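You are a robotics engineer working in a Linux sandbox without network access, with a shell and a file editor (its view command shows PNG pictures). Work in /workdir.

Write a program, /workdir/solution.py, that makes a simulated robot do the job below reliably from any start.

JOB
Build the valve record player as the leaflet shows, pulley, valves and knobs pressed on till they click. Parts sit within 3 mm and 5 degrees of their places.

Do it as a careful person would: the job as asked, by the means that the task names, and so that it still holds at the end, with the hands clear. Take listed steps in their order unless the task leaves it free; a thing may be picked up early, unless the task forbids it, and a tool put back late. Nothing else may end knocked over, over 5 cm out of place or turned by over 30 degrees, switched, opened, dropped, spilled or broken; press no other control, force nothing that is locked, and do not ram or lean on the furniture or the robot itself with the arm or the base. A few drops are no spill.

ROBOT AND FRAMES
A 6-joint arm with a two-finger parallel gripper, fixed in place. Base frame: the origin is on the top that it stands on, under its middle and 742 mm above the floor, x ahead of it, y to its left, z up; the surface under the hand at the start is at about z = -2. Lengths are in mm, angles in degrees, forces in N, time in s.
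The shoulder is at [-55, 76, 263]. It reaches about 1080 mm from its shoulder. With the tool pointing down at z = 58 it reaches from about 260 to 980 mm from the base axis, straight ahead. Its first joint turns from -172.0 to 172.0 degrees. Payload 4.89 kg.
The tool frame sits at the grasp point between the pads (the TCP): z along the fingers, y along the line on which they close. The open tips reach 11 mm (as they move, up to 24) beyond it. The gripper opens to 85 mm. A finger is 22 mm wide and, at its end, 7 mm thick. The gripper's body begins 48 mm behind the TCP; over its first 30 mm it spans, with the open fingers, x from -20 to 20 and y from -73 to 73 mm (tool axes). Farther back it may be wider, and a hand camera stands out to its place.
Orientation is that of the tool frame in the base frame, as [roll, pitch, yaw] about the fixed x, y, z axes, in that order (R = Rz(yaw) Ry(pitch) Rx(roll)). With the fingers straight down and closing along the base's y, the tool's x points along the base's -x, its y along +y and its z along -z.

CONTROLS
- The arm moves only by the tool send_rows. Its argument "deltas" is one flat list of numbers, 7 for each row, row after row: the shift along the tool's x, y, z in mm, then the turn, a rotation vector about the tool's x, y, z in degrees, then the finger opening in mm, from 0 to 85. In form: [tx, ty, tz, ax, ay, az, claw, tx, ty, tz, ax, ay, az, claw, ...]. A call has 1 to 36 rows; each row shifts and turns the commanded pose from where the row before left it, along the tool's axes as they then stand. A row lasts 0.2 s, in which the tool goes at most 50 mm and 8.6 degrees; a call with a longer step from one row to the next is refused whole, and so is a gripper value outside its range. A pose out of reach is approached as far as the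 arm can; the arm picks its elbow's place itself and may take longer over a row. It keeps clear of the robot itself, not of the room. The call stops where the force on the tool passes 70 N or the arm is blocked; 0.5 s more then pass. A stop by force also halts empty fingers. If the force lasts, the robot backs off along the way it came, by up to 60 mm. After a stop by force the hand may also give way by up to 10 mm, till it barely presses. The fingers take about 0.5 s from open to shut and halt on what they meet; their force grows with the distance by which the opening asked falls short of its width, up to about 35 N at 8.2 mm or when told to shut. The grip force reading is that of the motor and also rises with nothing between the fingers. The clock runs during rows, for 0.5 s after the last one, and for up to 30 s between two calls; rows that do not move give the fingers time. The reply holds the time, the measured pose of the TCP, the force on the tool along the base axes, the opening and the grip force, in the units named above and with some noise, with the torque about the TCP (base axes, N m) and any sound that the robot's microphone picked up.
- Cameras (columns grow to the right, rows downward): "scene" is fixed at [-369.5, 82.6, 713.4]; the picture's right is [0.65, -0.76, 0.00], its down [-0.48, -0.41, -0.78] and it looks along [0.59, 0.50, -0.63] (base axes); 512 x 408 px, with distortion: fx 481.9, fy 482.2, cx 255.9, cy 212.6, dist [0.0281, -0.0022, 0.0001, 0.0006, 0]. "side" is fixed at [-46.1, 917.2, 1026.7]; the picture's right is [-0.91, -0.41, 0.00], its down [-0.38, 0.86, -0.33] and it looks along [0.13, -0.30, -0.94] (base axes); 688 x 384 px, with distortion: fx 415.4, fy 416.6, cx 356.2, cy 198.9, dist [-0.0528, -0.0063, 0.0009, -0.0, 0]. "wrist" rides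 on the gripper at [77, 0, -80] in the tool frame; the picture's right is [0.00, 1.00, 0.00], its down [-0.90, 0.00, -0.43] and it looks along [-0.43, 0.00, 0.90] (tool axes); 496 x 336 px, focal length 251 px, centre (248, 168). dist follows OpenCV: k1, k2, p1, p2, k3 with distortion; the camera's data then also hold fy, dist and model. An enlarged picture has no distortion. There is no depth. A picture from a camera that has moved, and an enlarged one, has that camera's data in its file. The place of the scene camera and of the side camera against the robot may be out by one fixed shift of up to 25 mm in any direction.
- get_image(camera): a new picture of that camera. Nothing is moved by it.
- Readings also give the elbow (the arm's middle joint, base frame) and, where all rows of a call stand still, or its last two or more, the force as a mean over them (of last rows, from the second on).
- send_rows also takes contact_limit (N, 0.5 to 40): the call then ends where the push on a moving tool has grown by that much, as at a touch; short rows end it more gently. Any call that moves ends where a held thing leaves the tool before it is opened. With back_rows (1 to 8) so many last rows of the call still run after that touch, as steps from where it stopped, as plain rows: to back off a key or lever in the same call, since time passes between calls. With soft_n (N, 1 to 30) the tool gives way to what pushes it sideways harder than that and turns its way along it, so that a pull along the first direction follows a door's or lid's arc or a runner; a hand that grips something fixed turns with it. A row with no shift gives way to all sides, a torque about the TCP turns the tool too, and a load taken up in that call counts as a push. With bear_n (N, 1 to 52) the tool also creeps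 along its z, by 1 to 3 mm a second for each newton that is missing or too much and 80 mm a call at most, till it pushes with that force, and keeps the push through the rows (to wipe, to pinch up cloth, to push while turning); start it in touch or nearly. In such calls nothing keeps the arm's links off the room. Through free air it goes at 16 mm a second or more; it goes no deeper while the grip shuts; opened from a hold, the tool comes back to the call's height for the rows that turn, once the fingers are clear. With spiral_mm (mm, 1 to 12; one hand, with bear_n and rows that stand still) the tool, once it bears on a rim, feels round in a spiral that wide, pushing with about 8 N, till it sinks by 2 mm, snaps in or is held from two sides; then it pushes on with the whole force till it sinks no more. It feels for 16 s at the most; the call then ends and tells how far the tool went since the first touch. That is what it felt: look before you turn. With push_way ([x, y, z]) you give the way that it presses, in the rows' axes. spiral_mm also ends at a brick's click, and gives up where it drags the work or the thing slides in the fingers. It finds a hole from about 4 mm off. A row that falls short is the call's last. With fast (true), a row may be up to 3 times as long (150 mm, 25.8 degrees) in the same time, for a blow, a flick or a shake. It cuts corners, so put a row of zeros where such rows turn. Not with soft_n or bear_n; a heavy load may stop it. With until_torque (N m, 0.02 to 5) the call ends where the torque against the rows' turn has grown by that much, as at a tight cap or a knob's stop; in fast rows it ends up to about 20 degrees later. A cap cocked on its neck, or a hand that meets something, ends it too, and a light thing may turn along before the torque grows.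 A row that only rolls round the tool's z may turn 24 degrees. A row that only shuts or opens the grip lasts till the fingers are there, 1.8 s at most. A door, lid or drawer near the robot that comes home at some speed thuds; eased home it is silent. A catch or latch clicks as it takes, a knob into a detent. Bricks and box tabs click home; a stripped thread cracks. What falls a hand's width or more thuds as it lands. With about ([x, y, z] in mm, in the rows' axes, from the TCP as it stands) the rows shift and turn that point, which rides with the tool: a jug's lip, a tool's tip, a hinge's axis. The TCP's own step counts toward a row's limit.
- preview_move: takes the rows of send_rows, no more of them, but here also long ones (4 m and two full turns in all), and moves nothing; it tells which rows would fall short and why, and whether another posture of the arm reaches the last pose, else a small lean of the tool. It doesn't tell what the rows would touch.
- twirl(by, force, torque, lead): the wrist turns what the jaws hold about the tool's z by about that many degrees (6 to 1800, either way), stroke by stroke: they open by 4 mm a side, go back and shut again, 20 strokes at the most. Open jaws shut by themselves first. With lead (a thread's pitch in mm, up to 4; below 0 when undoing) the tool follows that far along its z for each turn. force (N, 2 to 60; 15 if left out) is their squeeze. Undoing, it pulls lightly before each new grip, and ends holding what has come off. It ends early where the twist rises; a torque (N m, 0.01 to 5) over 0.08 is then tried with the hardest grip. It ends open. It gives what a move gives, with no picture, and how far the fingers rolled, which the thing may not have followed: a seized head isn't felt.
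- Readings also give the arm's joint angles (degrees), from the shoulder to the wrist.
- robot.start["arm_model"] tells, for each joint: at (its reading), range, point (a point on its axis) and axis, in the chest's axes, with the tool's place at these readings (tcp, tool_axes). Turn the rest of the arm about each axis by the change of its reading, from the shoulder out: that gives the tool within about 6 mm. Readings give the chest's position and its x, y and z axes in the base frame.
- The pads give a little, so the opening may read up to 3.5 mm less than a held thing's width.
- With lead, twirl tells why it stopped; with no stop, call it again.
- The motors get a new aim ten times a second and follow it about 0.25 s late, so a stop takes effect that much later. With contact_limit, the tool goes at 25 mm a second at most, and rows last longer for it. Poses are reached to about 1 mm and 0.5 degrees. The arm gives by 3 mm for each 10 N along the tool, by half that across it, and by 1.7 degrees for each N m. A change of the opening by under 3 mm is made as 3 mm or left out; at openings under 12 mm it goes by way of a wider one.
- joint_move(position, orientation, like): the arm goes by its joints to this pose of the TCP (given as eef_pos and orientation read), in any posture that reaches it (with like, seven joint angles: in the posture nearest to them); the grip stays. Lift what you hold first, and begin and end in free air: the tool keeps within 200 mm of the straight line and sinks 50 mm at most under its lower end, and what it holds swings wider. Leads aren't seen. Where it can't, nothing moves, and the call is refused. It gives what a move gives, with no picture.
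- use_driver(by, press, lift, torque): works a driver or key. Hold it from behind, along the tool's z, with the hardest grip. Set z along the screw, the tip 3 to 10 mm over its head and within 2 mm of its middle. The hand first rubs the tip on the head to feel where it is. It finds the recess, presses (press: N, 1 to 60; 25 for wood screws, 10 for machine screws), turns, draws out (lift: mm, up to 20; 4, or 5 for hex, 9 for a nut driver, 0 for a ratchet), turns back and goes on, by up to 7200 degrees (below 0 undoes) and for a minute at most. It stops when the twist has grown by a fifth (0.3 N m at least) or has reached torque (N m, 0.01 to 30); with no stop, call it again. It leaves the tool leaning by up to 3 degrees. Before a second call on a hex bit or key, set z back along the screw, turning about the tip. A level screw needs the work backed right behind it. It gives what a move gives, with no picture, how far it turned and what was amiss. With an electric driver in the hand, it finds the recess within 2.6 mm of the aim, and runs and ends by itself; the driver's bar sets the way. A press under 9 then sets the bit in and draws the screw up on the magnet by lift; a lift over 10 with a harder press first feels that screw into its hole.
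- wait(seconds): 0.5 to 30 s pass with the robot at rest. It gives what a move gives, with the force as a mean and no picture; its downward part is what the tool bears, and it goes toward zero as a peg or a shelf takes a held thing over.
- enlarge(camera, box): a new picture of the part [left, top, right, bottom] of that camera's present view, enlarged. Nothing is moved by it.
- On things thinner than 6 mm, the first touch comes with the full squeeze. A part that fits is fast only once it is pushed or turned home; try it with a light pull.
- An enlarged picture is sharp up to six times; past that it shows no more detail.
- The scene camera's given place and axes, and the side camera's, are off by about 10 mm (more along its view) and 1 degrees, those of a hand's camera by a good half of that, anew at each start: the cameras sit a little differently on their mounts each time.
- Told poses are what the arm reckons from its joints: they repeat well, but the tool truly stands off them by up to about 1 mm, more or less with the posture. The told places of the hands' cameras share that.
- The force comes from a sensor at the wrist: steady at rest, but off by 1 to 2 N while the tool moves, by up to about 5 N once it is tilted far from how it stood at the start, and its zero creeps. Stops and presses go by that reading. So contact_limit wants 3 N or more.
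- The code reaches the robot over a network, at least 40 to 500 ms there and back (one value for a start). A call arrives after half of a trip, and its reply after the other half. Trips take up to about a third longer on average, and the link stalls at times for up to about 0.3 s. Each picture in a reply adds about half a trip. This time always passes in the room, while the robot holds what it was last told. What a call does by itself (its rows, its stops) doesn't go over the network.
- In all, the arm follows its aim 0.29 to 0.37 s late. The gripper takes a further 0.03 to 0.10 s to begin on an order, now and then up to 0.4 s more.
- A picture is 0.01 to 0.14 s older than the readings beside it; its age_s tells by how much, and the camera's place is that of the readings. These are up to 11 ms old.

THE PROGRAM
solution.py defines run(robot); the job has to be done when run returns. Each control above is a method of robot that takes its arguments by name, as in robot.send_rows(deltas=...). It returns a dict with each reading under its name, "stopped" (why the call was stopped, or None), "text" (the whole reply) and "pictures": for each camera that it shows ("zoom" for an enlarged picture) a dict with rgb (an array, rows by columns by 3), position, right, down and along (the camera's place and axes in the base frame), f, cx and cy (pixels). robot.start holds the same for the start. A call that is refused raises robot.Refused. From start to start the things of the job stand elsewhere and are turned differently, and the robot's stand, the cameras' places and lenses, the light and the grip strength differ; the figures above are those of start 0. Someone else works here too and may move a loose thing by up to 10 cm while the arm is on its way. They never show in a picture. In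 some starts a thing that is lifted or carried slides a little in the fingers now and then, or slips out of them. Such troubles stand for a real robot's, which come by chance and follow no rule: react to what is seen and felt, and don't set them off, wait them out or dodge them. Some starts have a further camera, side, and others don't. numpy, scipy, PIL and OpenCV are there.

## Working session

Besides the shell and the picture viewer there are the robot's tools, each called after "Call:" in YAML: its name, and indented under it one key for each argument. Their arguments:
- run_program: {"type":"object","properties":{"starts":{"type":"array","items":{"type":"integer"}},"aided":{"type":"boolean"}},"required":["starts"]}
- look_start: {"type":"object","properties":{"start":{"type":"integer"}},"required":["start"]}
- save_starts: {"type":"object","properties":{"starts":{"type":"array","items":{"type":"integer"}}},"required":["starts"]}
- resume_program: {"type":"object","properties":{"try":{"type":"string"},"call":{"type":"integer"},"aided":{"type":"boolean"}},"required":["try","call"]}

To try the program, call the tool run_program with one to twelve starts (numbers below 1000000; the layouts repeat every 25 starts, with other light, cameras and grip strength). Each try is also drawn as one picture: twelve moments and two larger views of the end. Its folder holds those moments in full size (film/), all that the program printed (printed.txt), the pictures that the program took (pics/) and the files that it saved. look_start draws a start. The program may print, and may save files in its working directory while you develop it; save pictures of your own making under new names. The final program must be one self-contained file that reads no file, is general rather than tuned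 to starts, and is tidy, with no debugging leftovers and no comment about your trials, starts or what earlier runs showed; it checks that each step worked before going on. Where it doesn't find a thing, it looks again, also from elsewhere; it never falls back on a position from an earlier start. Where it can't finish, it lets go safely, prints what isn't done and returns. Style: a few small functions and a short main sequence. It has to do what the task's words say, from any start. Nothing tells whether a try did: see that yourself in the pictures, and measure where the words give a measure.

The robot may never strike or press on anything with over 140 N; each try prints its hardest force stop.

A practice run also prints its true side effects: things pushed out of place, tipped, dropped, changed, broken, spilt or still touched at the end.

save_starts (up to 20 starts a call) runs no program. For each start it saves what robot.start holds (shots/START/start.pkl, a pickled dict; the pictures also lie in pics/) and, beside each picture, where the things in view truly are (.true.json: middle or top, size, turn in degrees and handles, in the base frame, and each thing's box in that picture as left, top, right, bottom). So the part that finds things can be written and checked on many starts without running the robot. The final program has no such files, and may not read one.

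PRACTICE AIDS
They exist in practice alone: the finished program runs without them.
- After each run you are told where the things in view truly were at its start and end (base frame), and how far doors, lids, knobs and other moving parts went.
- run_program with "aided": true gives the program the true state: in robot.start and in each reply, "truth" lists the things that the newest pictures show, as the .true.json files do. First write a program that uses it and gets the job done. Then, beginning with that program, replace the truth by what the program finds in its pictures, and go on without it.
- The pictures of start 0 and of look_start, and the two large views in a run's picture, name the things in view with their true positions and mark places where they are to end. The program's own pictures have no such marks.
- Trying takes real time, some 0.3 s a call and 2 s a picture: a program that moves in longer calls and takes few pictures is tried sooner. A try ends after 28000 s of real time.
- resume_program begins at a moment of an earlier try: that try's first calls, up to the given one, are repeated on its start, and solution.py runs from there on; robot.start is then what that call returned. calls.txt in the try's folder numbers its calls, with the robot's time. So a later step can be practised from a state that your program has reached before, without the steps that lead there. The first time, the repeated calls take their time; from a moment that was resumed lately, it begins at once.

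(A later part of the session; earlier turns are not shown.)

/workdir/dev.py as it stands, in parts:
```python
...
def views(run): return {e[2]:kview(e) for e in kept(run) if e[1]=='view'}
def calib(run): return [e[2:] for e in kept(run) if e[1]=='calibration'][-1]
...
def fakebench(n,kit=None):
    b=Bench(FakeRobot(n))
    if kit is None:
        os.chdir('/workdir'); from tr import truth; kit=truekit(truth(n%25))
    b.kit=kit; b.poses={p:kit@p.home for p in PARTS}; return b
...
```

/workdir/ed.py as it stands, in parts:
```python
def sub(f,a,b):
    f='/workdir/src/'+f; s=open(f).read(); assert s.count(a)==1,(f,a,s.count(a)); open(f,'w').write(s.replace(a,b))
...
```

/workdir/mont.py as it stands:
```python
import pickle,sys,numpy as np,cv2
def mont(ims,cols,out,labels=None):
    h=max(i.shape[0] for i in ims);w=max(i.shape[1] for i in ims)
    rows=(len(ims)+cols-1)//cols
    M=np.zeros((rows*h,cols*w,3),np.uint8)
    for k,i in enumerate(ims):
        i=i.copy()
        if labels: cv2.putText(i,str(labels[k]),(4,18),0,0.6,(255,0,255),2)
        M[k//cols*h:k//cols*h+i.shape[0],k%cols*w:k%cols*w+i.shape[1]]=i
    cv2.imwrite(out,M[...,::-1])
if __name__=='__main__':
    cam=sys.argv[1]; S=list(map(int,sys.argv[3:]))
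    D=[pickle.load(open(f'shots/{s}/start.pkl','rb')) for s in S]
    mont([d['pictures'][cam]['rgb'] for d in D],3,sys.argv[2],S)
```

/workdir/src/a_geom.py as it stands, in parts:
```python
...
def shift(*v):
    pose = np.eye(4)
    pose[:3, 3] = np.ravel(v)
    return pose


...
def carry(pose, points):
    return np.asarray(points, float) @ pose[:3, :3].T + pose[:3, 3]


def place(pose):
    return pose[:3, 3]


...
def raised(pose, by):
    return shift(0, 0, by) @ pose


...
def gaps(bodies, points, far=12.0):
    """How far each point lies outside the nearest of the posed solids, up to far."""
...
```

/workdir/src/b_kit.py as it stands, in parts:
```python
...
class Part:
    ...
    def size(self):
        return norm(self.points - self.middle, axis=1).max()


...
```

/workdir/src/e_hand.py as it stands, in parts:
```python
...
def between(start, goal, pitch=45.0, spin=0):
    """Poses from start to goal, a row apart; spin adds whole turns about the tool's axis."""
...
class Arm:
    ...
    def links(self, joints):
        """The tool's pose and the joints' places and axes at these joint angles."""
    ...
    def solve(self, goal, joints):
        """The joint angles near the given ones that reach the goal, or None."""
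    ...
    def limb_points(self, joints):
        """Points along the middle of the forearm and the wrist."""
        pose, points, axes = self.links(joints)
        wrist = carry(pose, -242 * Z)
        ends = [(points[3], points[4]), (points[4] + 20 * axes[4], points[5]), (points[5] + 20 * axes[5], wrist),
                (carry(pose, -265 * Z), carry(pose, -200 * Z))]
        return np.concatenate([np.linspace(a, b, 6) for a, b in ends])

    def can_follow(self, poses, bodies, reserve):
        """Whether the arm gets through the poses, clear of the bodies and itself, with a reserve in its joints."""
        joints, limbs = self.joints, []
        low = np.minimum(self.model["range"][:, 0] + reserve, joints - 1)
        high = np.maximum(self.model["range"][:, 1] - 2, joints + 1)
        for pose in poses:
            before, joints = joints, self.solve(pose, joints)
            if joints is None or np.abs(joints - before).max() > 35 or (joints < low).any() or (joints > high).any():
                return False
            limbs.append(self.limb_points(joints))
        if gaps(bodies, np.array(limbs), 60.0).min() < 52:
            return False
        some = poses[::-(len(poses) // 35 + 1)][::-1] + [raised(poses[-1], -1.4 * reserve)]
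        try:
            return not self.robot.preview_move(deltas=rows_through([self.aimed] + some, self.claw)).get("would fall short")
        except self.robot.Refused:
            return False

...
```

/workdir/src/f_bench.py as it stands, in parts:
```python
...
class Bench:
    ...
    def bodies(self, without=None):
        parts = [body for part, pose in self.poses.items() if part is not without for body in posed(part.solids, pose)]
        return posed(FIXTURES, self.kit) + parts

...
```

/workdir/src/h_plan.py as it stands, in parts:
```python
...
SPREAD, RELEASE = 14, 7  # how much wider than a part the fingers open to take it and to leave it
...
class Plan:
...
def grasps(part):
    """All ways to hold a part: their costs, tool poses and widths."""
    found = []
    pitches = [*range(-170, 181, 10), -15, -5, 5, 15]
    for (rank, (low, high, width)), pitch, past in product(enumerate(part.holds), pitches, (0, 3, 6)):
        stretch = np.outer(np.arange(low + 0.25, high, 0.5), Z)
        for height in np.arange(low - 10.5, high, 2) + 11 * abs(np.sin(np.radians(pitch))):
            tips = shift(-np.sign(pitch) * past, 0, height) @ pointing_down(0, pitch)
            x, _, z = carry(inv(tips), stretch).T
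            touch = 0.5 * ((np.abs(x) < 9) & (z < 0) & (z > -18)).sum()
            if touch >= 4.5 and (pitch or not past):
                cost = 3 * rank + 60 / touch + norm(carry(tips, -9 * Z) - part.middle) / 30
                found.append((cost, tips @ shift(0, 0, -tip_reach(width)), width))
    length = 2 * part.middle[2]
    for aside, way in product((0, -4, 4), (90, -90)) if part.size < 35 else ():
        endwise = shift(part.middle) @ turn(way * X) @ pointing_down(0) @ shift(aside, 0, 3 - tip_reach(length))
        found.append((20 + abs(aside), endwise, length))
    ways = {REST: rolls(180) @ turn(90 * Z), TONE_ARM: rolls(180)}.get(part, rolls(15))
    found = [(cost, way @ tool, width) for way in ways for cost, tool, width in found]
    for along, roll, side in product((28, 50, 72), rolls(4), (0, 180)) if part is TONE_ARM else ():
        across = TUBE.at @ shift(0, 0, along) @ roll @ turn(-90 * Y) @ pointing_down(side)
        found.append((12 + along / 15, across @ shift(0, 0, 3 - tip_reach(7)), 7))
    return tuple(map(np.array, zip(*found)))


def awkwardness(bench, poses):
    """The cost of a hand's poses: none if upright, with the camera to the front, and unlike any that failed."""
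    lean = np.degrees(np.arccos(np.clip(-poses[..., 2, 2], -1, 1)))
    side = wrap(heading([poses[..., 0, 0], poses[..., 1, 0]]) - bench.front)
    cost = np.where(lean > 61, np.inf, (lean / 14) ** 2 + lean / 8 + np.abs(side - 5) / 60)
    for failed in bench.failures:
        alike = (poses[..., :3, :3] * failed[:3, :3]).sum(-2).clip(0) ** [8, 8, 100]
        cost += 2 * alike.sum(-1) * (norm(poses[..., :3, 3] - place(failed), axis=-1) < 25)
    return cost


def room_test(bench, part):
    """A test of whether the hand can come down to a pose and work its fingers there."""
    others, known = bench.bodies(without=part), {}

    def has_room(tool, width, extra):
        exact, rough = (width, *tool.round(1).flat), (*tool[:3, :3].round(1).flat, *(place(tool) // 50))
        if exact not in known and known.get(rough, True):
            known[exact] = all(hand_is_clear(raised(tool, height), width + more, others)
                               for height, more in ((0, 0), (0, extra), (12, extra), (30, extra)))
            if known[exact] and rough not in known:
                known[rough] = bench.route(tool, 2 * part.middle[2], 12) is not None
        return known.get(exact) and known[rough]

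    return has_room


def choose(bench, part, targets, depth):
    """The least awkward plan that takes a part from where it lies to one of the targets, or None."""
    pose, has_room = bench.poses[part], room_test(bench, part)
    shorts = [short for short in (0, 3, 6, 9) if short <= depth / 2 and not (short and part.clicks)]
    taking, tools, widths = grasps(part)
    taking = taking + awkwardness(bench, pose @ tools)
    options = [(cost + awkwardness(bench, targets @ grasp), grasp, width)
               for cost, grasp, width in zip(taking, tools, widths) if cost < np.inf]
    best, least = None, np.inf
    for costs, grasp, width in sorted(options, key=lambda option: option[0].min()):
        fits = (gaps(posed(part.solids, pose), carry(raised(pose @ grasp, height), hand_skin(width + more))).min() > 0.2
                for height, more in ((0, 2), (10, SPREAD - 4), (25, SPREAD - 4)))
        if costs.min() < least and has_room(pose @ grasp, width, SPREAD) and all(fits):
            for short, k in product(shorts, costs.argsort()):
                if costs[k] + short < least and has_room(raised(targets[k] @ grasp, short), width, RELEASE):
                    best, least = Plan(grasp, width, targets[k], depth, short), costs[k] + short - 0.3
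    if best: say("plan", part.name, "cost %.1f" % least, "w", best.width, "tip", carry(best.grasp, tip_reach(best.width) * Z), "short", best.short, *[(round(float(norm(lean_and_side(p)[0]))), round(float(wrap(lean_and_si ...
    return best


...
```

```bash
cd /workdir && cat src/j_record.py; cat exp/slot.py exp/drops.py; cat dev.py res.py ed.py dg.sh
```

```text
# ---------------------------------------------------------------- the record
# It is too wide for the fingers, so they pinch its rim by the faces, with the hand almost level.

def pinch(skew, lean=0):
    """The tool's pose at the rim's +x side; skew turns the hand in the record's plane, lean lifts the wrist."""
    return shift(87.5, 0, 1) @ turn(skew * Z) @ turn(-(90 + lean) * Y) @ shift(0, 0, 14 - tip_reach(2)) @ turn(-90 * Z)


def tipped(pose, pivot, angle):
    """The record with its +x side lifted, resting on an edge at x = -pivot."""
    return pose @ shift(-pivot, 0, 0) @ turn(-angle * Y) @ shift(pivot, 0, 0)


def face_up(pose):
    return shift(place(pose)) @ turn(swing(Z, pose[:3, 2]))


@contextmanager
def wrist_turned_over(bench):
    """Puts the wrist into the posture that keeps it above a level hand, and back afterwards."""
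    arm = bench.arm
    bench.travel(bench.kit @ shift(120, -100, 330) @ pointing_down(-90))
    upright = arm.joints
    arm.bend(np.r_[upright[:4], upright[4] - 100, -90, -90])
    level = arm.pose
    try:
        yield
    finally:
        if bench.load:
            let_go(bench)
        bench.travel(level)
        arm.bend(upright)


def choose_pinch(bench):
    """The squarest pinch that the hand has room for: the tool's pose and its skew."""
    record, bodies, others = face_up(bench.poses[RECORD]), bench.bodies(), bench.bodies(without=RECORD)
    ways = sorted(product(range(-15, 46, 15), range(0, 20, 2)), key=lambda way: abs(way[0]) / 5 + way[1])
    for (skew, lean), side in product(ways, sorted(range(-75, 120, 3), key=abs)):
        goal = tipped(record @ turn((bench.front + 26 + side - skew) * Z), 30, lean / 2.6) @ pinch(skew, lean)
        way_down = (raised(goal @ shift(0, 0, -30), height) for height in (0, 20, 50))
        if carry(goal, hand_skin(32))[:, 2].min() > bench.kit[2, 3] and hand_is_clear(goal, 32, others, 0):
            if all(hand_is_clear(tool, 32, bodies, 0) for tool in way_down) and bench.route(goal, reserve=15):
                say("record", skew, lean, side)  # DBG
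                return goal, skew
    raise Trouble("the record lies where the hand cannot take it")


def take_record(bench):
    """Slides one finger under the rim; as the hand shuts, that finger tips the record up a little."""
    arm = bench.arm
    arm.grip(32)
    goal, skew = choose_pinch(bench)
    bench.travel(raised(goal @ shift(0, 0, -30), 15))
    arm.aim(goal @ shift(0, 0, -30))
    if not arm.move(goal, 5, contact_limit=8):
        raise Trouble("something keeps the fingers from the record")
    arm.grip(0)
    if arm.opening < 1:
        raise Trouble("the fingers missed the record")
    bench.load = RECORD, shift(0, 0, 3) @ inv(pinch(skew))  # the closing fingers push it away a little
    del bench.poses[RECORD]


def put_record(bench):
    """Lowers the hole over the platter's boss, far side first, and slips the lower finger out."""
    arm = bench.arm
    goals = [tipped(bench.seat(RECORD) @ turn((side - 55) * Z), 82, angle) @ inv(bench.load[1])
             for angle, side in product((4.2, 4.7, 5.2, 6), sorted(range(-60, 35, 5), key=abs))]
    goal = next((goal for goal in goals if hand_is_clear(goal, 2, bench.bodies(), 0) and bench.route(goal)), None)
    if goal is None:
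        raise Trouble("the hand has no room by the platter")
    say("  record put", [g is goal for g in goals].index(True), wrap(heading(-goal[:3, 2]) - bench.front))  # DBG
    bench.travel(raised(goal, 35))
    snap(arm)  # DBG
    arm.aim(raised(goal, 6))
    arm.move(raised(arm.aimed, -6), 2)
    arm.grip(6)
    bench.poses[RECORD], bench.load = bench.seat(RECORD), None
    arm.move(arm.aimed @ shift(0, 0, -35), 3)


def spread(lean, depth):
    """The tool's pose with the fingertips that far through the record's hole."""
    return pointing_down(0, lean) @ shift(0, 0, depth + abs(lean) / 5 - tip_reach(18))


def choose_spread(bench):
    """The squarest way into the record's hole that the hand has room for: the tool's pose and its lean."""
    for lean, depth, side in product((0, 8, -8, 16, -16, 24, -24), (3, 0), sorted(range(-150, 181, 30), key=abs)):
        goal = face_up(bench.poses[RECORD]) @ turn((bench.front + side) * Z) @ spread(lean, depth)
        if hand_is_clear(goal, 18, bench.bodies(without=RECORD), -1.5) and bench.route(goal, reserve=12):
            say("record spread", lean, depth, side)  # DBG
            return goal, lean
    return None


def carry_record_by_hole(bench, goal, lean):
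    """Spreads the fingertips in the hole of a fallen record, and sets them down on the platter's boss."""
    arm = bench.arm
    boss = shift(carry(bench.poses[PLATTER], (21 + abs(lean) / 2.6) * Z)) @ turn(bench.front * Z) @ spread(lean, 0)
    arm.grip(0)
    bench.travel(goal @ shift(0, 0, -25))
    arm.aim(goal @ shift(0, 0, -16))
    arm.move(arm.aimed @ shift(0, 0, 16.5), 1.5, contact_limit=4)
    arm.grip(28)
    bench.load = RECORD, inv(arm.pose) @ face_up(bench.poses.pop(RECORD))
    snap(arm)  # DBG
    bench.travel(raised(boss, 30))
    see_load(bench)
    arm.aim(raised(boss, 5))
    arm.move(raised(arm.aimed, -4.5), 1, contact_limit=4)
    arm.grip(13)
    bench.poses[RECORD], bench.load = bench.seat(RECORD), None
    arm.move(raised(arm.aimed, 100))
    arm.grip(85)


def slide_record(bench):
    """Draws a record that lies on top of the boss to the middle, with two fingertips on its label."""
    arm, label = bench.arm, carry(bench.poses[RECORD], 2 * Z)
    way = (place(bench.seat(RECORD)) - label) * [1, 1, 0]
    side = bench.front + wrap(2 * (heading(way) - bench.front - 30)) / 2 + 30
    start = shift(label) @ pointing_down(side) @ shift(0, 0, -tip_reach(50))
    arm.grip(50)
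    bench.travel(raised(start, 12))
    arm.aim(raised(start, 4))
    arm.move(raised(start, -5), 1, contact_limit=5)
    arm.move(shift(way + unit(way)) @ raised(arm.aimed, -1), 0.7, contact_limit=20)
    arm.move(raised(arm.aimed, 30))
    bench.poses[RECORD] = bench.seat(RECORD)


def run(robot):
    bench = Bench(robot); arm = bench.arm
    find_kit(bench); take_stock(bench)
    rng = np.random.default_rng(int(abs(bench.kit[0, 3]) * 1e3))
    for part in KNOBS[0], VALVES[0], (REST, PILLAR, MOTOR)[rng.integers(3)]:
        try:
            plan = plan_seating(bench, part); take(bench, part, plan)
            at = carry(bench.kit, (rng.uniform(197, 206), rng.uniform(-70, 90), 62))
            bench.travel(shift(at - place(plan.target)) @ plan.target @ plan.grasp)
            claw = arm.claw; arm.grip(arm.opening + 6); arm.move(raised(arm.aimed, 50)); arm.grip(claw)
            say("TROUBLE injected", part.name)
        except Trouble as t: say("TROUBLE", t)
        try:
            let_go(bench); search(bench, part, bench.poses.pop(part))
            for tries in range(6):
                if not is_done(bench, part): attempt(bench, part, advance)
        except Trouble as t: say("TROUBLE", t)
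        print(part.name, "done" if is_done(bench, part) else "FAILED")
    arm.move(raised(arm.aimed, 100))


_travel, _seen = Bench.travel, set()
def _dropping(self, goal):
    if self.load and self.load[0] not in _seen:
        part = self.load[0]; _seen.add(part)
        rng = np.random.default_rng([int(abs(self.kit[0, 3]) * 1e3), PARTS.index(part)])
        path = self.route(goal)
        if path and rng.random() < (0.12 if part in VALVES else 0.24):
            k = int(rng.integers(min(7, len(path) - 3), len(path) - 2)); claw = self.arm.claw
            self.arm.follow(path[:k + 1], [claw] * (k - 1) + [self.arm.opening + (25 if part is RECORD else 4)] * 2)
            self.arm.grip(claw)
            say("TROUBLE injected", part.name, k, len(path), carry(inv(self.kit), place(self.arm.pose)))
            raise Trouble("test drop")
    _travel(self, goal)
Bench.travel = _dropping
import glob,os,json,pickle,time
os.makedirs('/tmp/devw',exist_ok=True)
for f in sorted(glob.glob('/workdir/src/[a-y]_*.py')): exec(compile(open(f).read(),f,'exec'))
from mont import mont
def say(*a): print(*a)
def keep(*a): pass
def show(*a): pass
def log_reply(*a): pass
def pic(run,n,kind='zoom'):
    f=glob.glob(f'/workdir/runs/{run}/pics/{n:03d}_{kind}.png')[0]
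    d=json.load(open(f[:-4]+'.json')); d['rgb']=cv2.imread(f)[...,::-1].copy(); return d
def overlay(v,solids,pose,others=(),k=2,gain=1):
    im=cv2.resize(np.clip(255*(v.rgb/255)**(1/gain),0,255).astype(np.uint8),None,fx=k,fy=k,interpolation=cv2.INTER_CUBIC)
    P,px,n=v.outline(posed(solids,pose),others)
    for p in px: cv2.circle(im,tuple(np.round(((p+.5)*k-.5)*16).astype(int).tolist()),12,(0,255,0),-1,cv2.LINE_AA,4)
    return im
def tri(*obs):
    A=np.zeros((3,3));b=np.zeros(3)
    for v,uv in obs:
        p=place(v.pose); d=unit(v.pose[:3,:3]@np.r_[(np.array(uv)-v.centre)/v.f,1]);M=np.eye(3)-np.outer(d,d);A+=M;b+=M@p
    return np.linalg.solve(A,b)
def kept(run):
    out=[]
    with open(f'/workdir/runs/{run}/keep.pkl','rb') as f:
        while True:
            try: out.append(pickle.load(f))
            except EOFError: return out
def kview(e):
    t,_,n,label,rgb,told,pose,f,centre,ap,op,ppose,share=e
    v=View(dict(right=told[:3,0],down=told[:3,1],along=told[:3,2],position=told[:3,3],f=f,cx=centre[0]+.5,cy=centre[1]+.5,rgb=rgb),inv(told)@pose,posed(hand_solids(round(op))[4:],ap))
    v.label,v.hand,v.opening,v.fit,v.share,v.n=label,ap,op,ppose,share,n
    return v
def views(run): return {e[2]:kview(e) for e in kept(run) if e[1]=='view'}
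def calib(run): return [e[2:] for e in kept(run) if e[1]=='calibration'][-1]
class FakeRobot:
    class Refused(Exception): pass
    def __init__(s,n): s.start=pickle.load(open(f'/workdir/shots/{n%25}/start.pkl','rb'))
    def preview_move(s,**k): return {}
def fakebench(n,kit=None):
    b=Bench(FakeRobot(n))
    if kit is None:
        os.chdir('/workdir'); from tr import truth; kit=truekit(truth(n%25))
    b.kit=kit; b.poses={p:kit@p.home for p in PARTS}; return b
SL={'drive motor':(320,-177),'idler wheel':(255,-107),'platter':(-245,-131.5),'record weight':(385,-37),'arm rest':(320,103),'counterweight':(385,103),'motor pulley':(385,-177),'vinyl single':(-245,56)}
def truekit(truth):
    A=np.array([SL[t['name']] for t in truth if t['name'] in SL]); B=np.array([t['centre'][:2] for t in truth if t['name'] in SL])
    a=(A-A.mean(0))@[1,1j]; b=(B-B.mean(0))@[1,1j]; yaw=np.degrees(np.angle((b*a.conj()).sum()))
    return shift(*B.mean(0),0)@turn(yaw*Z)@shift(*-A.mean(0),0)
# res.py run start nseated body.py  -> solution.py for resume_program
import sys
from dev import *
run,n,k,body=sys.argv[1],int(sys.argv[2]),int(sys.argv[3]),sys.argv[4]
kit,mount=calib(run); model=FakeRobot(n).start['arm_model']
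s=''.join(open(f).read() for f in sorted(glob.glob('/workdir/src/[a-y]_*.py')))
s+=f'''
class Resumed:
    def __init__(s,r):
        s.r=r; s.start=dict(r.wait(seconds=0.5)); s.start['arm_model']={ {k:np.array(v).tolist() for k,v in model.items()}!r}
        s.start['pictures']={{c:r.get_image(camera=c)['pictures'][c] for c in ('scene','wrist')}}
    def __getattr__(s,k): return getattr(s.r,k)
def resumed(robot):
    bench=Bench(Resumed(robot)); bench.kit=np.array({kit.tolist()}); bench.arm.mount=np.array({mount.tolist()}); bench.arm.claw=min(bench.arm.opening,85)
    bench.poses={{p:bench.kit@(p.seat if i<{k} else p.home) for i,p in enumerate(PARTS)}}; bench.clicked=set(PARTS[:{k}])
    return bench
'''
open('/workdir/solution.py','w').write(s+open(body).read())
def sub(f,a,b):
    f='/workdir/src/'+f; s=open(f).read(); assert s.count(a)==1,(f,a,s.count(a)); open(f,'w').write(s.replace(a,b))
def cut(f,a,b,new):
    f='/workdir/src/'+f; s=open(f).read(); i=s.index(a); j=s.index(b,i) if b else len(s); open(f,'w').write(s[:i]+new+s[j:])
# dg.sh run part-name max : digest after the injected drop of a part
f=runs/$1/log.txt; n=$(grep -n "injected $2" $f | head -1 | cut -d: -f1)
echo == $1; tail -n +$n $f | grep -E "TROUBLE|examined|view.*examine|plan|SLID|entered" | awk '/examined/{e=$0;next} /view/{if(e){print "v"$3, e; e=""};next} {print}' | head -$3 | sed 's/  */ /g' | cut -c1-115
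```

```bash
cd /workdir && ls runs | tail -20; ls runs/035_start11/ runs/035_start11/film | head -60; grep -n -E "blocked|plan |TROUBLE|STEP|DROP|SLOT" runs/035_start11/log.txt | head -80
```

```text
032_start48
033_start28
034_start0
034_start1
034_start10
034_start11
034_start14
034_start16
034_start2
034_start22
034_start23
034_start4
034_start6
034_start7
035_start0
035_start11
035_start2
035_start22
035_start4
035_start7
runs/035_start11/:
calls.txt
film
film.png
keep.pkl
log.txt
o001.jpg
o002.jpg
o003.jpg
o004.jpg
o005.jpg
o006.jpg
o007.jpg
o008.jpg
o009.jpg
o010.jpg
o011.jpg
o012.jpg
o013.jpg
o014.jpg
o015.jpg
o016.jpg
o017.jpg
o018.jpg
o019.jpg
o020.jpg
o021.jpg
o022.jpg
o023.jpg
o024.jpg
o025.jpg
o026.jpg
o027.jpg
o028.jpg
o029.jpg
o030.jpg
o031.jpg
o032.jpg
o033.jpg
o034.jpg
o035.jpg
o036.jpg
o037.jpg
o038.jpg
o039.jpg
o040.jpg
o041.jpg
o042.jpg
o043.jpg
o044.jpg
o045.jpg
o046.jpg
o047.jpg
o048.jpg
o049.jpg
o050.jpg
o051.jpg
o052.jpg
o053.jpg
o054.jpg
77: 122.0 plan control knob cost 5.0 w 22.0 tip [0.  0.  1.5] short 0 (0, 0) (0, 0) depth 12 tilt 0
91: 165.1 TROUBLE injected control knob
99: 174.6 STEP control knob
100: 174.6 plan control knob cost 5.9 w 22.0 tip [0.  0.  1.5] short 0 (0, 70) (0, 0) depth 12 tilt 0
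129: 224.0 plan radio valve cost 5.5 w 22.0 tip [0.  0.  9.5] short 0 (0, 0) (0, 0) depth 8 tilt 0
143: 245.3 TROUBLE injected radio valve
156: 293.9 STEP radio valve
157: 293.9 plan radio valve cost 7.9 w 22.0 tip [-0.  -6.  16.5] short 0 (1, 91) (1, 90) depth 0 tilt 91
187: 377.3 STEP radio valve
188: 377.3 plan radio valve cost 42.7 w 22.0 tip [-0.   -3.   15.93] short 0 (42, 91) (50, -45) depth 8 tilt 0
194: 410.1     . [357.7 563.2  49.1] [ 2.2 -1.7  0.6] 35.5 0.0 stopped in row 6: the arm was blocked (forearm on something outside); the commanded pose is now the measured one the forearm leant on something, up to 74 N hardest press of base, trunk or arm so far: 72 N stops so far: 1
195: 410.1 TROUBLE something keeps the fingers from the radio valve
204: 422.7 STEP radio valve
205: 422.7 plan radio valve cost 43.6 w 21.0 tip [ 0.    0.   27.93] short 0 (42, 91) (50, -45) depth 8 tilt 0
211: 454.6     . [348.4 551.6  52.7] [ 2.3 -2.2  0. ] 34.9 0.0 stopped in row 5: the arm was blocked (forearm on something outside); the commanded pose is now the measured one the forearm leant on something, up to 72 N hardest press of base, trunk or arm so far: 72 N stops so far: 2
212: 454.6 TROUBLE something keeps the fingers from the radio valve
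221: 467.4 STEP radio valve
222: 467.4 plan radio valve cost 43.5 w 21.0 tip [-0.   -3.   19.93] short 0 (42, 91) (50, -45) depth 8 tilt 0
228: 499.2     . [354.1 559.4  52.6] [ 2.3 -2.1 -0.1] 34.9 0.2 stopped in row 5: the arm was blocked (forearm on something outside); the commanded pose is now the measured one the forearm leant on something, up to 74 N hardest press of base, trunk or arm so far: 72 N stops so far: 3
229: 499.2 TROUBLE something keeps the fingers from the radio valve
238: 511.5 STEP radio valve
239: 511.5 plan radio valve cost 43.5 w 21.0 tip [-0.   -3.   19.93] short 0 (42, 91) (50, -45) depth 8 tilt 0
245: 545.0     . [355.1 559.2  52.6] [ 1.8 -2.1 -1. ] 34.9 0.1 stopped in row 5: the arm was blocked (forearm on something outside); the commanded pose is now the measured one the forearm leant on something, up to 74 N hardest press of base, trunk or arm so far: 73 N stops so far: 4
246: 545.0 TROUBLE something keeps the fingers from the radio valve
255: 557.3 STEP radio valve
256: 557.3 plan radio valve cost 43.5 w 21.0 tip [-0.   -3.   19.93] short 0 (42, 91) (50, -45) depth 8 tilt 0
262: 590.3     . [354.4 560.1  50.9] [ 2.5 -2.8 -0.2] 34.9 0.2 stopped in row 5: the arm was blocked (forearm on something outside); the commanded pose is now the measured one the forearm leant on something, up to 75 N hardest press of base, trunk or arm so far: 73 N stops so far: 5
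263: 590.3 TROUBLE something keeps the fingers from the radio valve
272: 603.2 plan arm rest cost 4.8 w 18.0 tip [ 0.   0.  47.5] short 0 (0, 0) (0, 0) depth 18 tilt 0
286: 644.3 TROUBLE injected arm rest
302: 709.3 STEP arm rest
303: 709.3 plan arm rest cost 20.7 w 18.0 tip [-0.    0.   57.41] short 0 (32, 11) (10, 0) depth 18 tilt 0
```

```bash
cd /workdir && ls runs/035_start11/film; sed -n 186,200p runs/035_start11/log.txt | cut -c1-200; python3 -c "
from PIL import Image
import glob
fs=sorted(glob.glob('runs/035_start11/film/*.png'))
ims=[Image.open(f) for f in fs if '399s' in f or '490s' in f]
print([i.size for i in ims])
w=sum(i.size[0] for i in ims); o=Image.new('RGB',(w,ims[0].size[1])); x=0
for i in ims: o.paste(i,(x,0)); x+=i.size[0]
o.save('v/a.png')"; grep -n "" runs/035_start11/calls.txt | sed -n 1,5p | cut -c1-200
```

```text
00_0s.png
01_19s.png
02_46s.png
03_67s.png
04_122s.png
05_164s.png
06_219s.png
07_285s.png
08_399s.png
09_490s.png
10_684s.png
11_786s.png
 377.3   view 44 examine radio valve 0.78 real 822
 377.3 STEP radio valve
 377.3 plan radio valve cost 42.7 w 22.0 tip [-0.   -3.   15.93] short 0 (42, 91) (50, -45) depth 8 tilt 0
 402.8     . [350.2 556.8 157.5] [ 0.53 -0.4   0.32] 35.5 0.0 
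 406.3     . [355.7 561.   62.5] [ 1.2 -2.1  0.7] 35.5 0.1 
 406.3   view 45 radio valve 0.71 real 845
 406.3    off [  30.58 -304.48   10.3 ] [ 2.61  0.5  -0.  ] true (-2.5 0.7 -1.0) tilt 91
 407.6     . [354.3 558.9  46.9] [ 3.  -2.   0.8] 35.5 0.0 
 410.1     . [357.7 563.2  49.1] [ 2.2 -1.7  0.6] 35.5 0.0 stopped in row 6: the arm was blocked (forearm on something outside); the commanded pose is now the measured one the forearm leant on somethi
 410.1 TROUBLE something keeps the fingers from the radio valve
 411.5     . [357.6 563.1  49.1] [ 2.36 -1.58  0.14] 42.8 0.0  hardest press of base, trunk or arm so far: 72 N stops so far: 1
 412.8     . [357.8 563.2  89.3] [ 1.8 -2.1 -0.6] 42.8 0.0  hardest press of base, trunk or arm so far: 72 N stops so far: 1
 412.8 SEARCH radio valve
 418.2     . [383.  535.9 153.8] [-0.49 -0.09  0.06] 42.8 0.0  hardest press of base, trunk or arm so far: 72 N stops so far: 1
 422.7     . [349.3 555.2 157.7] [ 1.22 -1.34 -0.19] 42.8 0.1  hardest press of base, trunk or arm so far: 72 N stops so far: 1
[(640, 400), (640, 400)]
1:1 5.6 s preview_move
2:2 8.6 s send_rows
3:3 8.7 s enlarge
4:4 11.5 s preview_move
5:5 14.2 s send_rows
```

View /workdir/v/a.png

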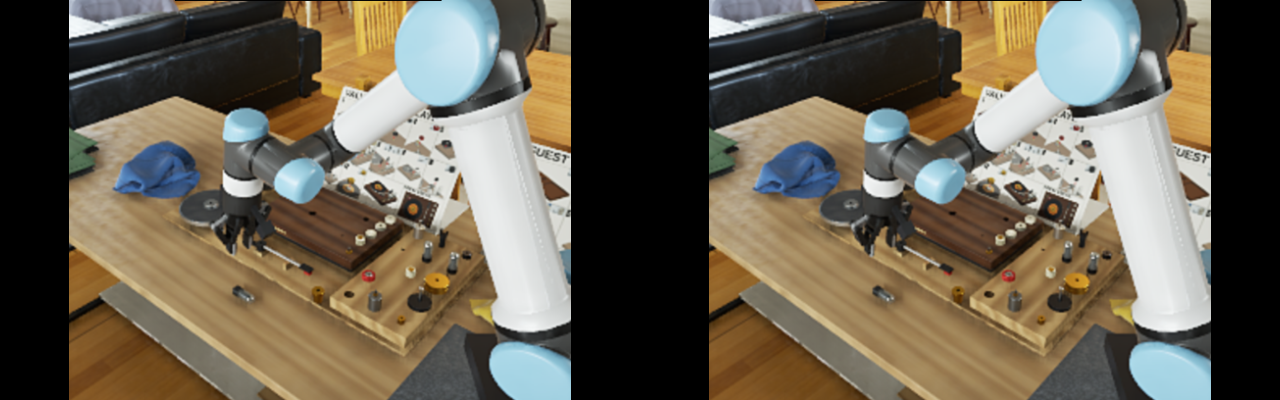

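```bash
cd /workdir && cat > t.py <<'E'
from dev import *
np.set_printoptions(suppress=True,precision=1,linewidth=200)
run='035_start11'; kit,mount=calib(run); b=fakebench(11,kit); V=views(run)
arm=b.arm
print({k:v for k,v in arm.model.items()})
j=arm.joints; p=arm.pose
for n in sorted(V):
    if n>45: break
    g=V[n].hand
    for q in between(p,g,20):
        jj=arm.solve(q,j)
        if jj is not None: j=jj
    p=g
print(j)
g=shift(np.array([357.7,563.2,40])-place(p))@p
for z in (49,40,30,20,12):
    g=shift(np.array([354.3,558.9,z])-place(p))@p
    j=arm.solve(g,j); L=arm.limb_points(j)
    print(z,j); print(gaps(b.bodies(),L,120.0))
print(carry(inv(kit),L))
print(carry(inv(kit),arm.links(j)[1]), arm.links(j)[2]@kit[:3,:3])
E
python3 t.py
```

```text
{'at': array([ 27.7,  13.4,   0. ,  98.4, 111.8,  90. ,  27.7]), 'range': array([[-170.,  170.],
       [ -95.,  112.],
       [   0.,    0.],
       [   2.,  164.],
       [ -66.,  273.],
       [-155.,  155.],
       [-175.,  175.]]), 'point': array([[ 60. ,   0. ,   0. ],
       [ -4.2, 122.2,   0. ],
       [ -4.2, 122.2,   0. ],
       [144.2,  52.2, 413.4],
       [466.4, 221.4, 267.8],
       [407.3, 333.9, 267.8],
       [495.8, 380.4, 167.7]]), 'axis': array([[ 0. ,  0. ,  1. ],
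       [-0.5,  0.9,  0. ],
       [ 0. ,  0. ,  0. ],
       [-0.5,  0.9,  0. ],
       [ 0.5, -0.9,  0. ],
       [-0.9, -0.5,  0. ],
       [-0. ,  0. , -1. ]]), 'slides': array([0., 0., 0., 0., 0., 0., 0.]), 'tcp': array([495.7, 380.5,  25.7]), 'tool_axes': array([[-1.,  0.,  0.],
       [ 0.,  1.,  0.],
       [-0.,  0., -1.]])}
[ 49.7  45.8   0.  122.7 210.6  89.2  -1.2]
49 [ 49.7  47.8   0.  122.7 212.6  89.2  -1.2]
[120.  120.  120.  120.  120.   76.8  76.8  76.8  76.8  76.8  97.5 120.  112.4 120.  120.  120.  120.  120.  120.  120.  120.  120.  120.  120. ]
40 [ 49.7  49.3   0.  122.2 213.6  89.2  -1.2]
[120.  120.  120.  120.  120.   67.8  67.8  67.8  67.8  69.   97.6 116.8 103.4 119.  120.  120.  120.  120.  120.  120.  120.  120.  120.  120. ]
30 [ 49.7  50.8   0.  121.8 214.7  89.2  -1.2]
[120.  120.  120.  120.  120.   57.8  57.8  57.8  57.8  69.   97.6 106.8  94.3 109.4 117.5 120.  120.  120.  120.  120.  120.  120.  120.  120. ]
20 [ 49.7  52.4   0.  121.3 215.8  89.2  -1.2]
[120.  120.  120.  120.  120.   47.8  47.8  47.8  47.8  69.   92.8  96.8  94.3  99.4 114.4 120.  120.  120.  120.  120.  120.  120.  120.  120. ]
12 [ 49.7  53.7   0.  120.8 216.6  89.2  -1.2]
[120.  120.  120.  120.  117.8  39.8  39.8  39.8  41.6  69.   88.8  94.2  94.3  94.1 107.5 115.6 120.  120.  120.  120.  120.  120.  120.  120. ]
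[[ 337.8 -176.5  513.9]
 [ 330.3 -176.5  435.9]
 [ 322.8 -176.4  357.9]
 [ 315.3 -176.3  279.8]
 [ 307.7 -176.2  201.8]
 [ 300.2 -176.1  123.8]
 [ 300.4 -156.1  123.8]
 [ 300.1 -185.5  123.8]
 [ 299.8 -214.9  123.8]
 [ 299.6 -244.3  123.8]
 [ 299.3 -273.8  123.8]
 [ 299.  -303.2  123.8]
 [ 313.8 -303.3  110.4]
 [ 296.  -303.1  126.4]
 [ 278.2 -303.   142.5]
 [ 260.4 -302.8  158.6]
 [ 242.5 -302.6  174.7]
 [ 224.7 -302.4  190.8]
 [ 240.1 -302.3  207.8]
 [ 231.4 -302.4  198.2]
 [ 222.7 -302.5  188.5]
 [ 214.  -302.5  178.9]
 [ 205.3 -302.6  169.2]
 [ 196.6 -302.7  159.6]]
[[ 680.2 -172.8  262. ]
 [ 678.9 -310.9  262. ]
 [ 678.9 -310.9  262. ]
 [ 337.8 -176.5  513.9]
 [ 300.2 -176.1  123.8]
 [ 299.  -303.2  123.8]
 [ 157.7 -303.1  116.6]] [[ 0.   0.   1. ]
 [-0.  -1.   0. ]
 [ 0.   0.   0. ]
 [-0.  -1.  -0. ]
 [ 0.   1.   0. ]
 [ 0.7 -0.  -0.7]
 [-0.7 -0.  -0.7]]
```

```bash
cd /workdir && cat > t.py <<'E'
from ed import *
sub('h_plan.py',"(norm(poses[..., :3, 3] - place(failed), axis=-1) < 25)","(norm(poses[..., :2, 3] - failed[:2, 3], axis=-1) < 25)")
sub('h_plan.py','''    """A test of whether the hand can come down to a pose and work its fingers there."""''','''    """A test of whether the hand can come down to a pose and work its fingers there.

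    Whether the arm gets there is worked out only once for all like poses within a cell of the given size."""''')
sub('h_plan.py','''    def has_room(tool, width, extra):
        exact, rough = (width, *tool.round(1).flat), (*tool[:3, :3].round(1).flat, *(place(tool) // 50))
''','''    def has_room(tool, width, extra, cell=50):
        exact, rough = (cell, width, *tool.round(1).flat), (cell, *tool[:3, :3].round(1).flat, *(place(tool) // cell))
''')
sub('h_plan.py','''                if costs[k] + short < least and has_room(raised(targets[k] @ grasp, short), width, RELEASE):
''','''                ends = (pose @ grasp, width, SPREAD), (raised(targets[k] @ grasp, short), width, RELEASE)
                if costs[k] + short < least and all(has_room(*end, cell) for cell in (50, 5) for end in ends):
''')
sub('e_hand.py',"if gaps(bodies, np.array(limbs), 60.0).min() < 52:","if (gaps(bodies, np.array(limbs), 70.0) < np.repeat([63, 52], 12)).any():")
sub('h_plan.py',"pitches, (0, 3, 6)):","pitches, (0, 3, 6, -3.5)):")
E
python3 t.py; grep -n -E "plan |TROUBLE|examined" runs/035_start*/log.txt | grep -B1 -A1 "plan arm rest" | cut -c1-170 | head -60
```

```text
runs/035_start11/log.txt:269: 603.2 examined [  59.2  -304.61    9.14] 91.94 -0.76 0.76 true (-0.2 1.1 -0.9) tilt 91
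runs/035_start11/log.txt:272: 603.2 plan arm rest cost 4.8 w 18.0 tip [ 0.   0.  47.5] short 0 (0, 0) (0, 0) depth 18 tilt 0
runs/035_start11/log.txt:286: 644.3 TROUBLE injected arm rest
--
runs/035_start11/log.txt:299: 709.3 examined [219.52  49.    35.21] 33.76 -1.71 0.67 true (-0.5 0.7 -1.2) tilt 35
runs/035_start11/log.txt:303: 709.3 plan arm rest cost 20.7 w 18.0 tip [-0.    0.   57.41] short 0 (32, 11) (10, 0) depth 18 tilt 0
runs/035_start2/log.txt:66:  77.0 examined [ 239.57 -202.55   48.52] 86.31 -3.66 0.23 true (87.0 -35.1 -36.0) tilt 0
--
runs/035_start4/log.txt:241: 603.0 plan radio valve cost 41.4 w 21.0 tip [ 0.    0.   24.57] short 0 (51, -87) (40, 0) depth 8 tilt 0
runs/035_start4/log.txt:276: 693.8 plan arm rest cost 4.8 w 18.0 tip [ 0.   0.  47.5] short 0 (0, 0) (0, 0) depth 18 tilt 0
runs/035_start4/log.txt:293: 721.2 TROUBLE injected arm rest
--
runs/035_start4/log.txt:342: 902.7 examined [  52.09 -306.8     5.23] 88.82 -0.71 0.73 true (-1.2 -0.1 -0.5) tilt 90
runs/035_start4/log.txt:346: 902.7 plan arm rest cost 8.7 w 18.0 tip [-0.  -3.  56.5] short 0 (8, -78) (0, 90) depth 0 tilt 90
runs/035_start4/log.txt:374: 982.1 examined [  58.84 -307.68    5.1 ] 90.74 -1.79 0.72 true (-0.5 0.2 -0.3) tilt 90
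runs/035_start4/log.txt:378: 982.1 plan arm rest cost 12.0 w 18.0 tip [-0.   0.  50.5] short 0 (11, 90) (0, 90) depth 0 tilt 90
runs/035_start4/log.txt:408:1054.8 examined [  60.46 -303.92    5.49] 90.53 -0.78 0.67 true (-0.8 0.3 -0.7) tilt 90
runs/035_start4/log.txt:412:1054.8 plan arm rest cost 13.0 w 18.0 tip [ 0.   0.  50.5] short 0 (15, 90) (0, 90) depth 0 tilt 90
runs/035_start4/log.txt:442:1129.7 examined [  59.99 -306.94    4.94] 90.22 -0.55 0.65 true (-0.5 0.4 -0.2) tilt 90
runs/035_start4/log.txt:446:1129.7 plan arm rest cost 12.2 w 18.0 tip [ 0.   0.  50.5] short 0 (12, 90) (0, 90) depth 0 tilt 90
runs/035_start4/log.txt:476:1203.1 examined [  59.47 -304.12    5.16] 89.95 -1.01 0.71 true (-0.9 -0.4 -0.4) tilt 90
runs/035_start4/log.txt:480:1203.1 plan arm rest cost 12.9 w 18.0 tip [ 0.   0.  50.5] short 0 (15, 90) (0, 90) depth 0 tilt 90
runs/035_start4/log.txt:511:1279.3 examined [  59.78 -307.77    4.98] 90.35 -0.26 0.67 true (-0.4 0.2 -0.2) tilt 90
```

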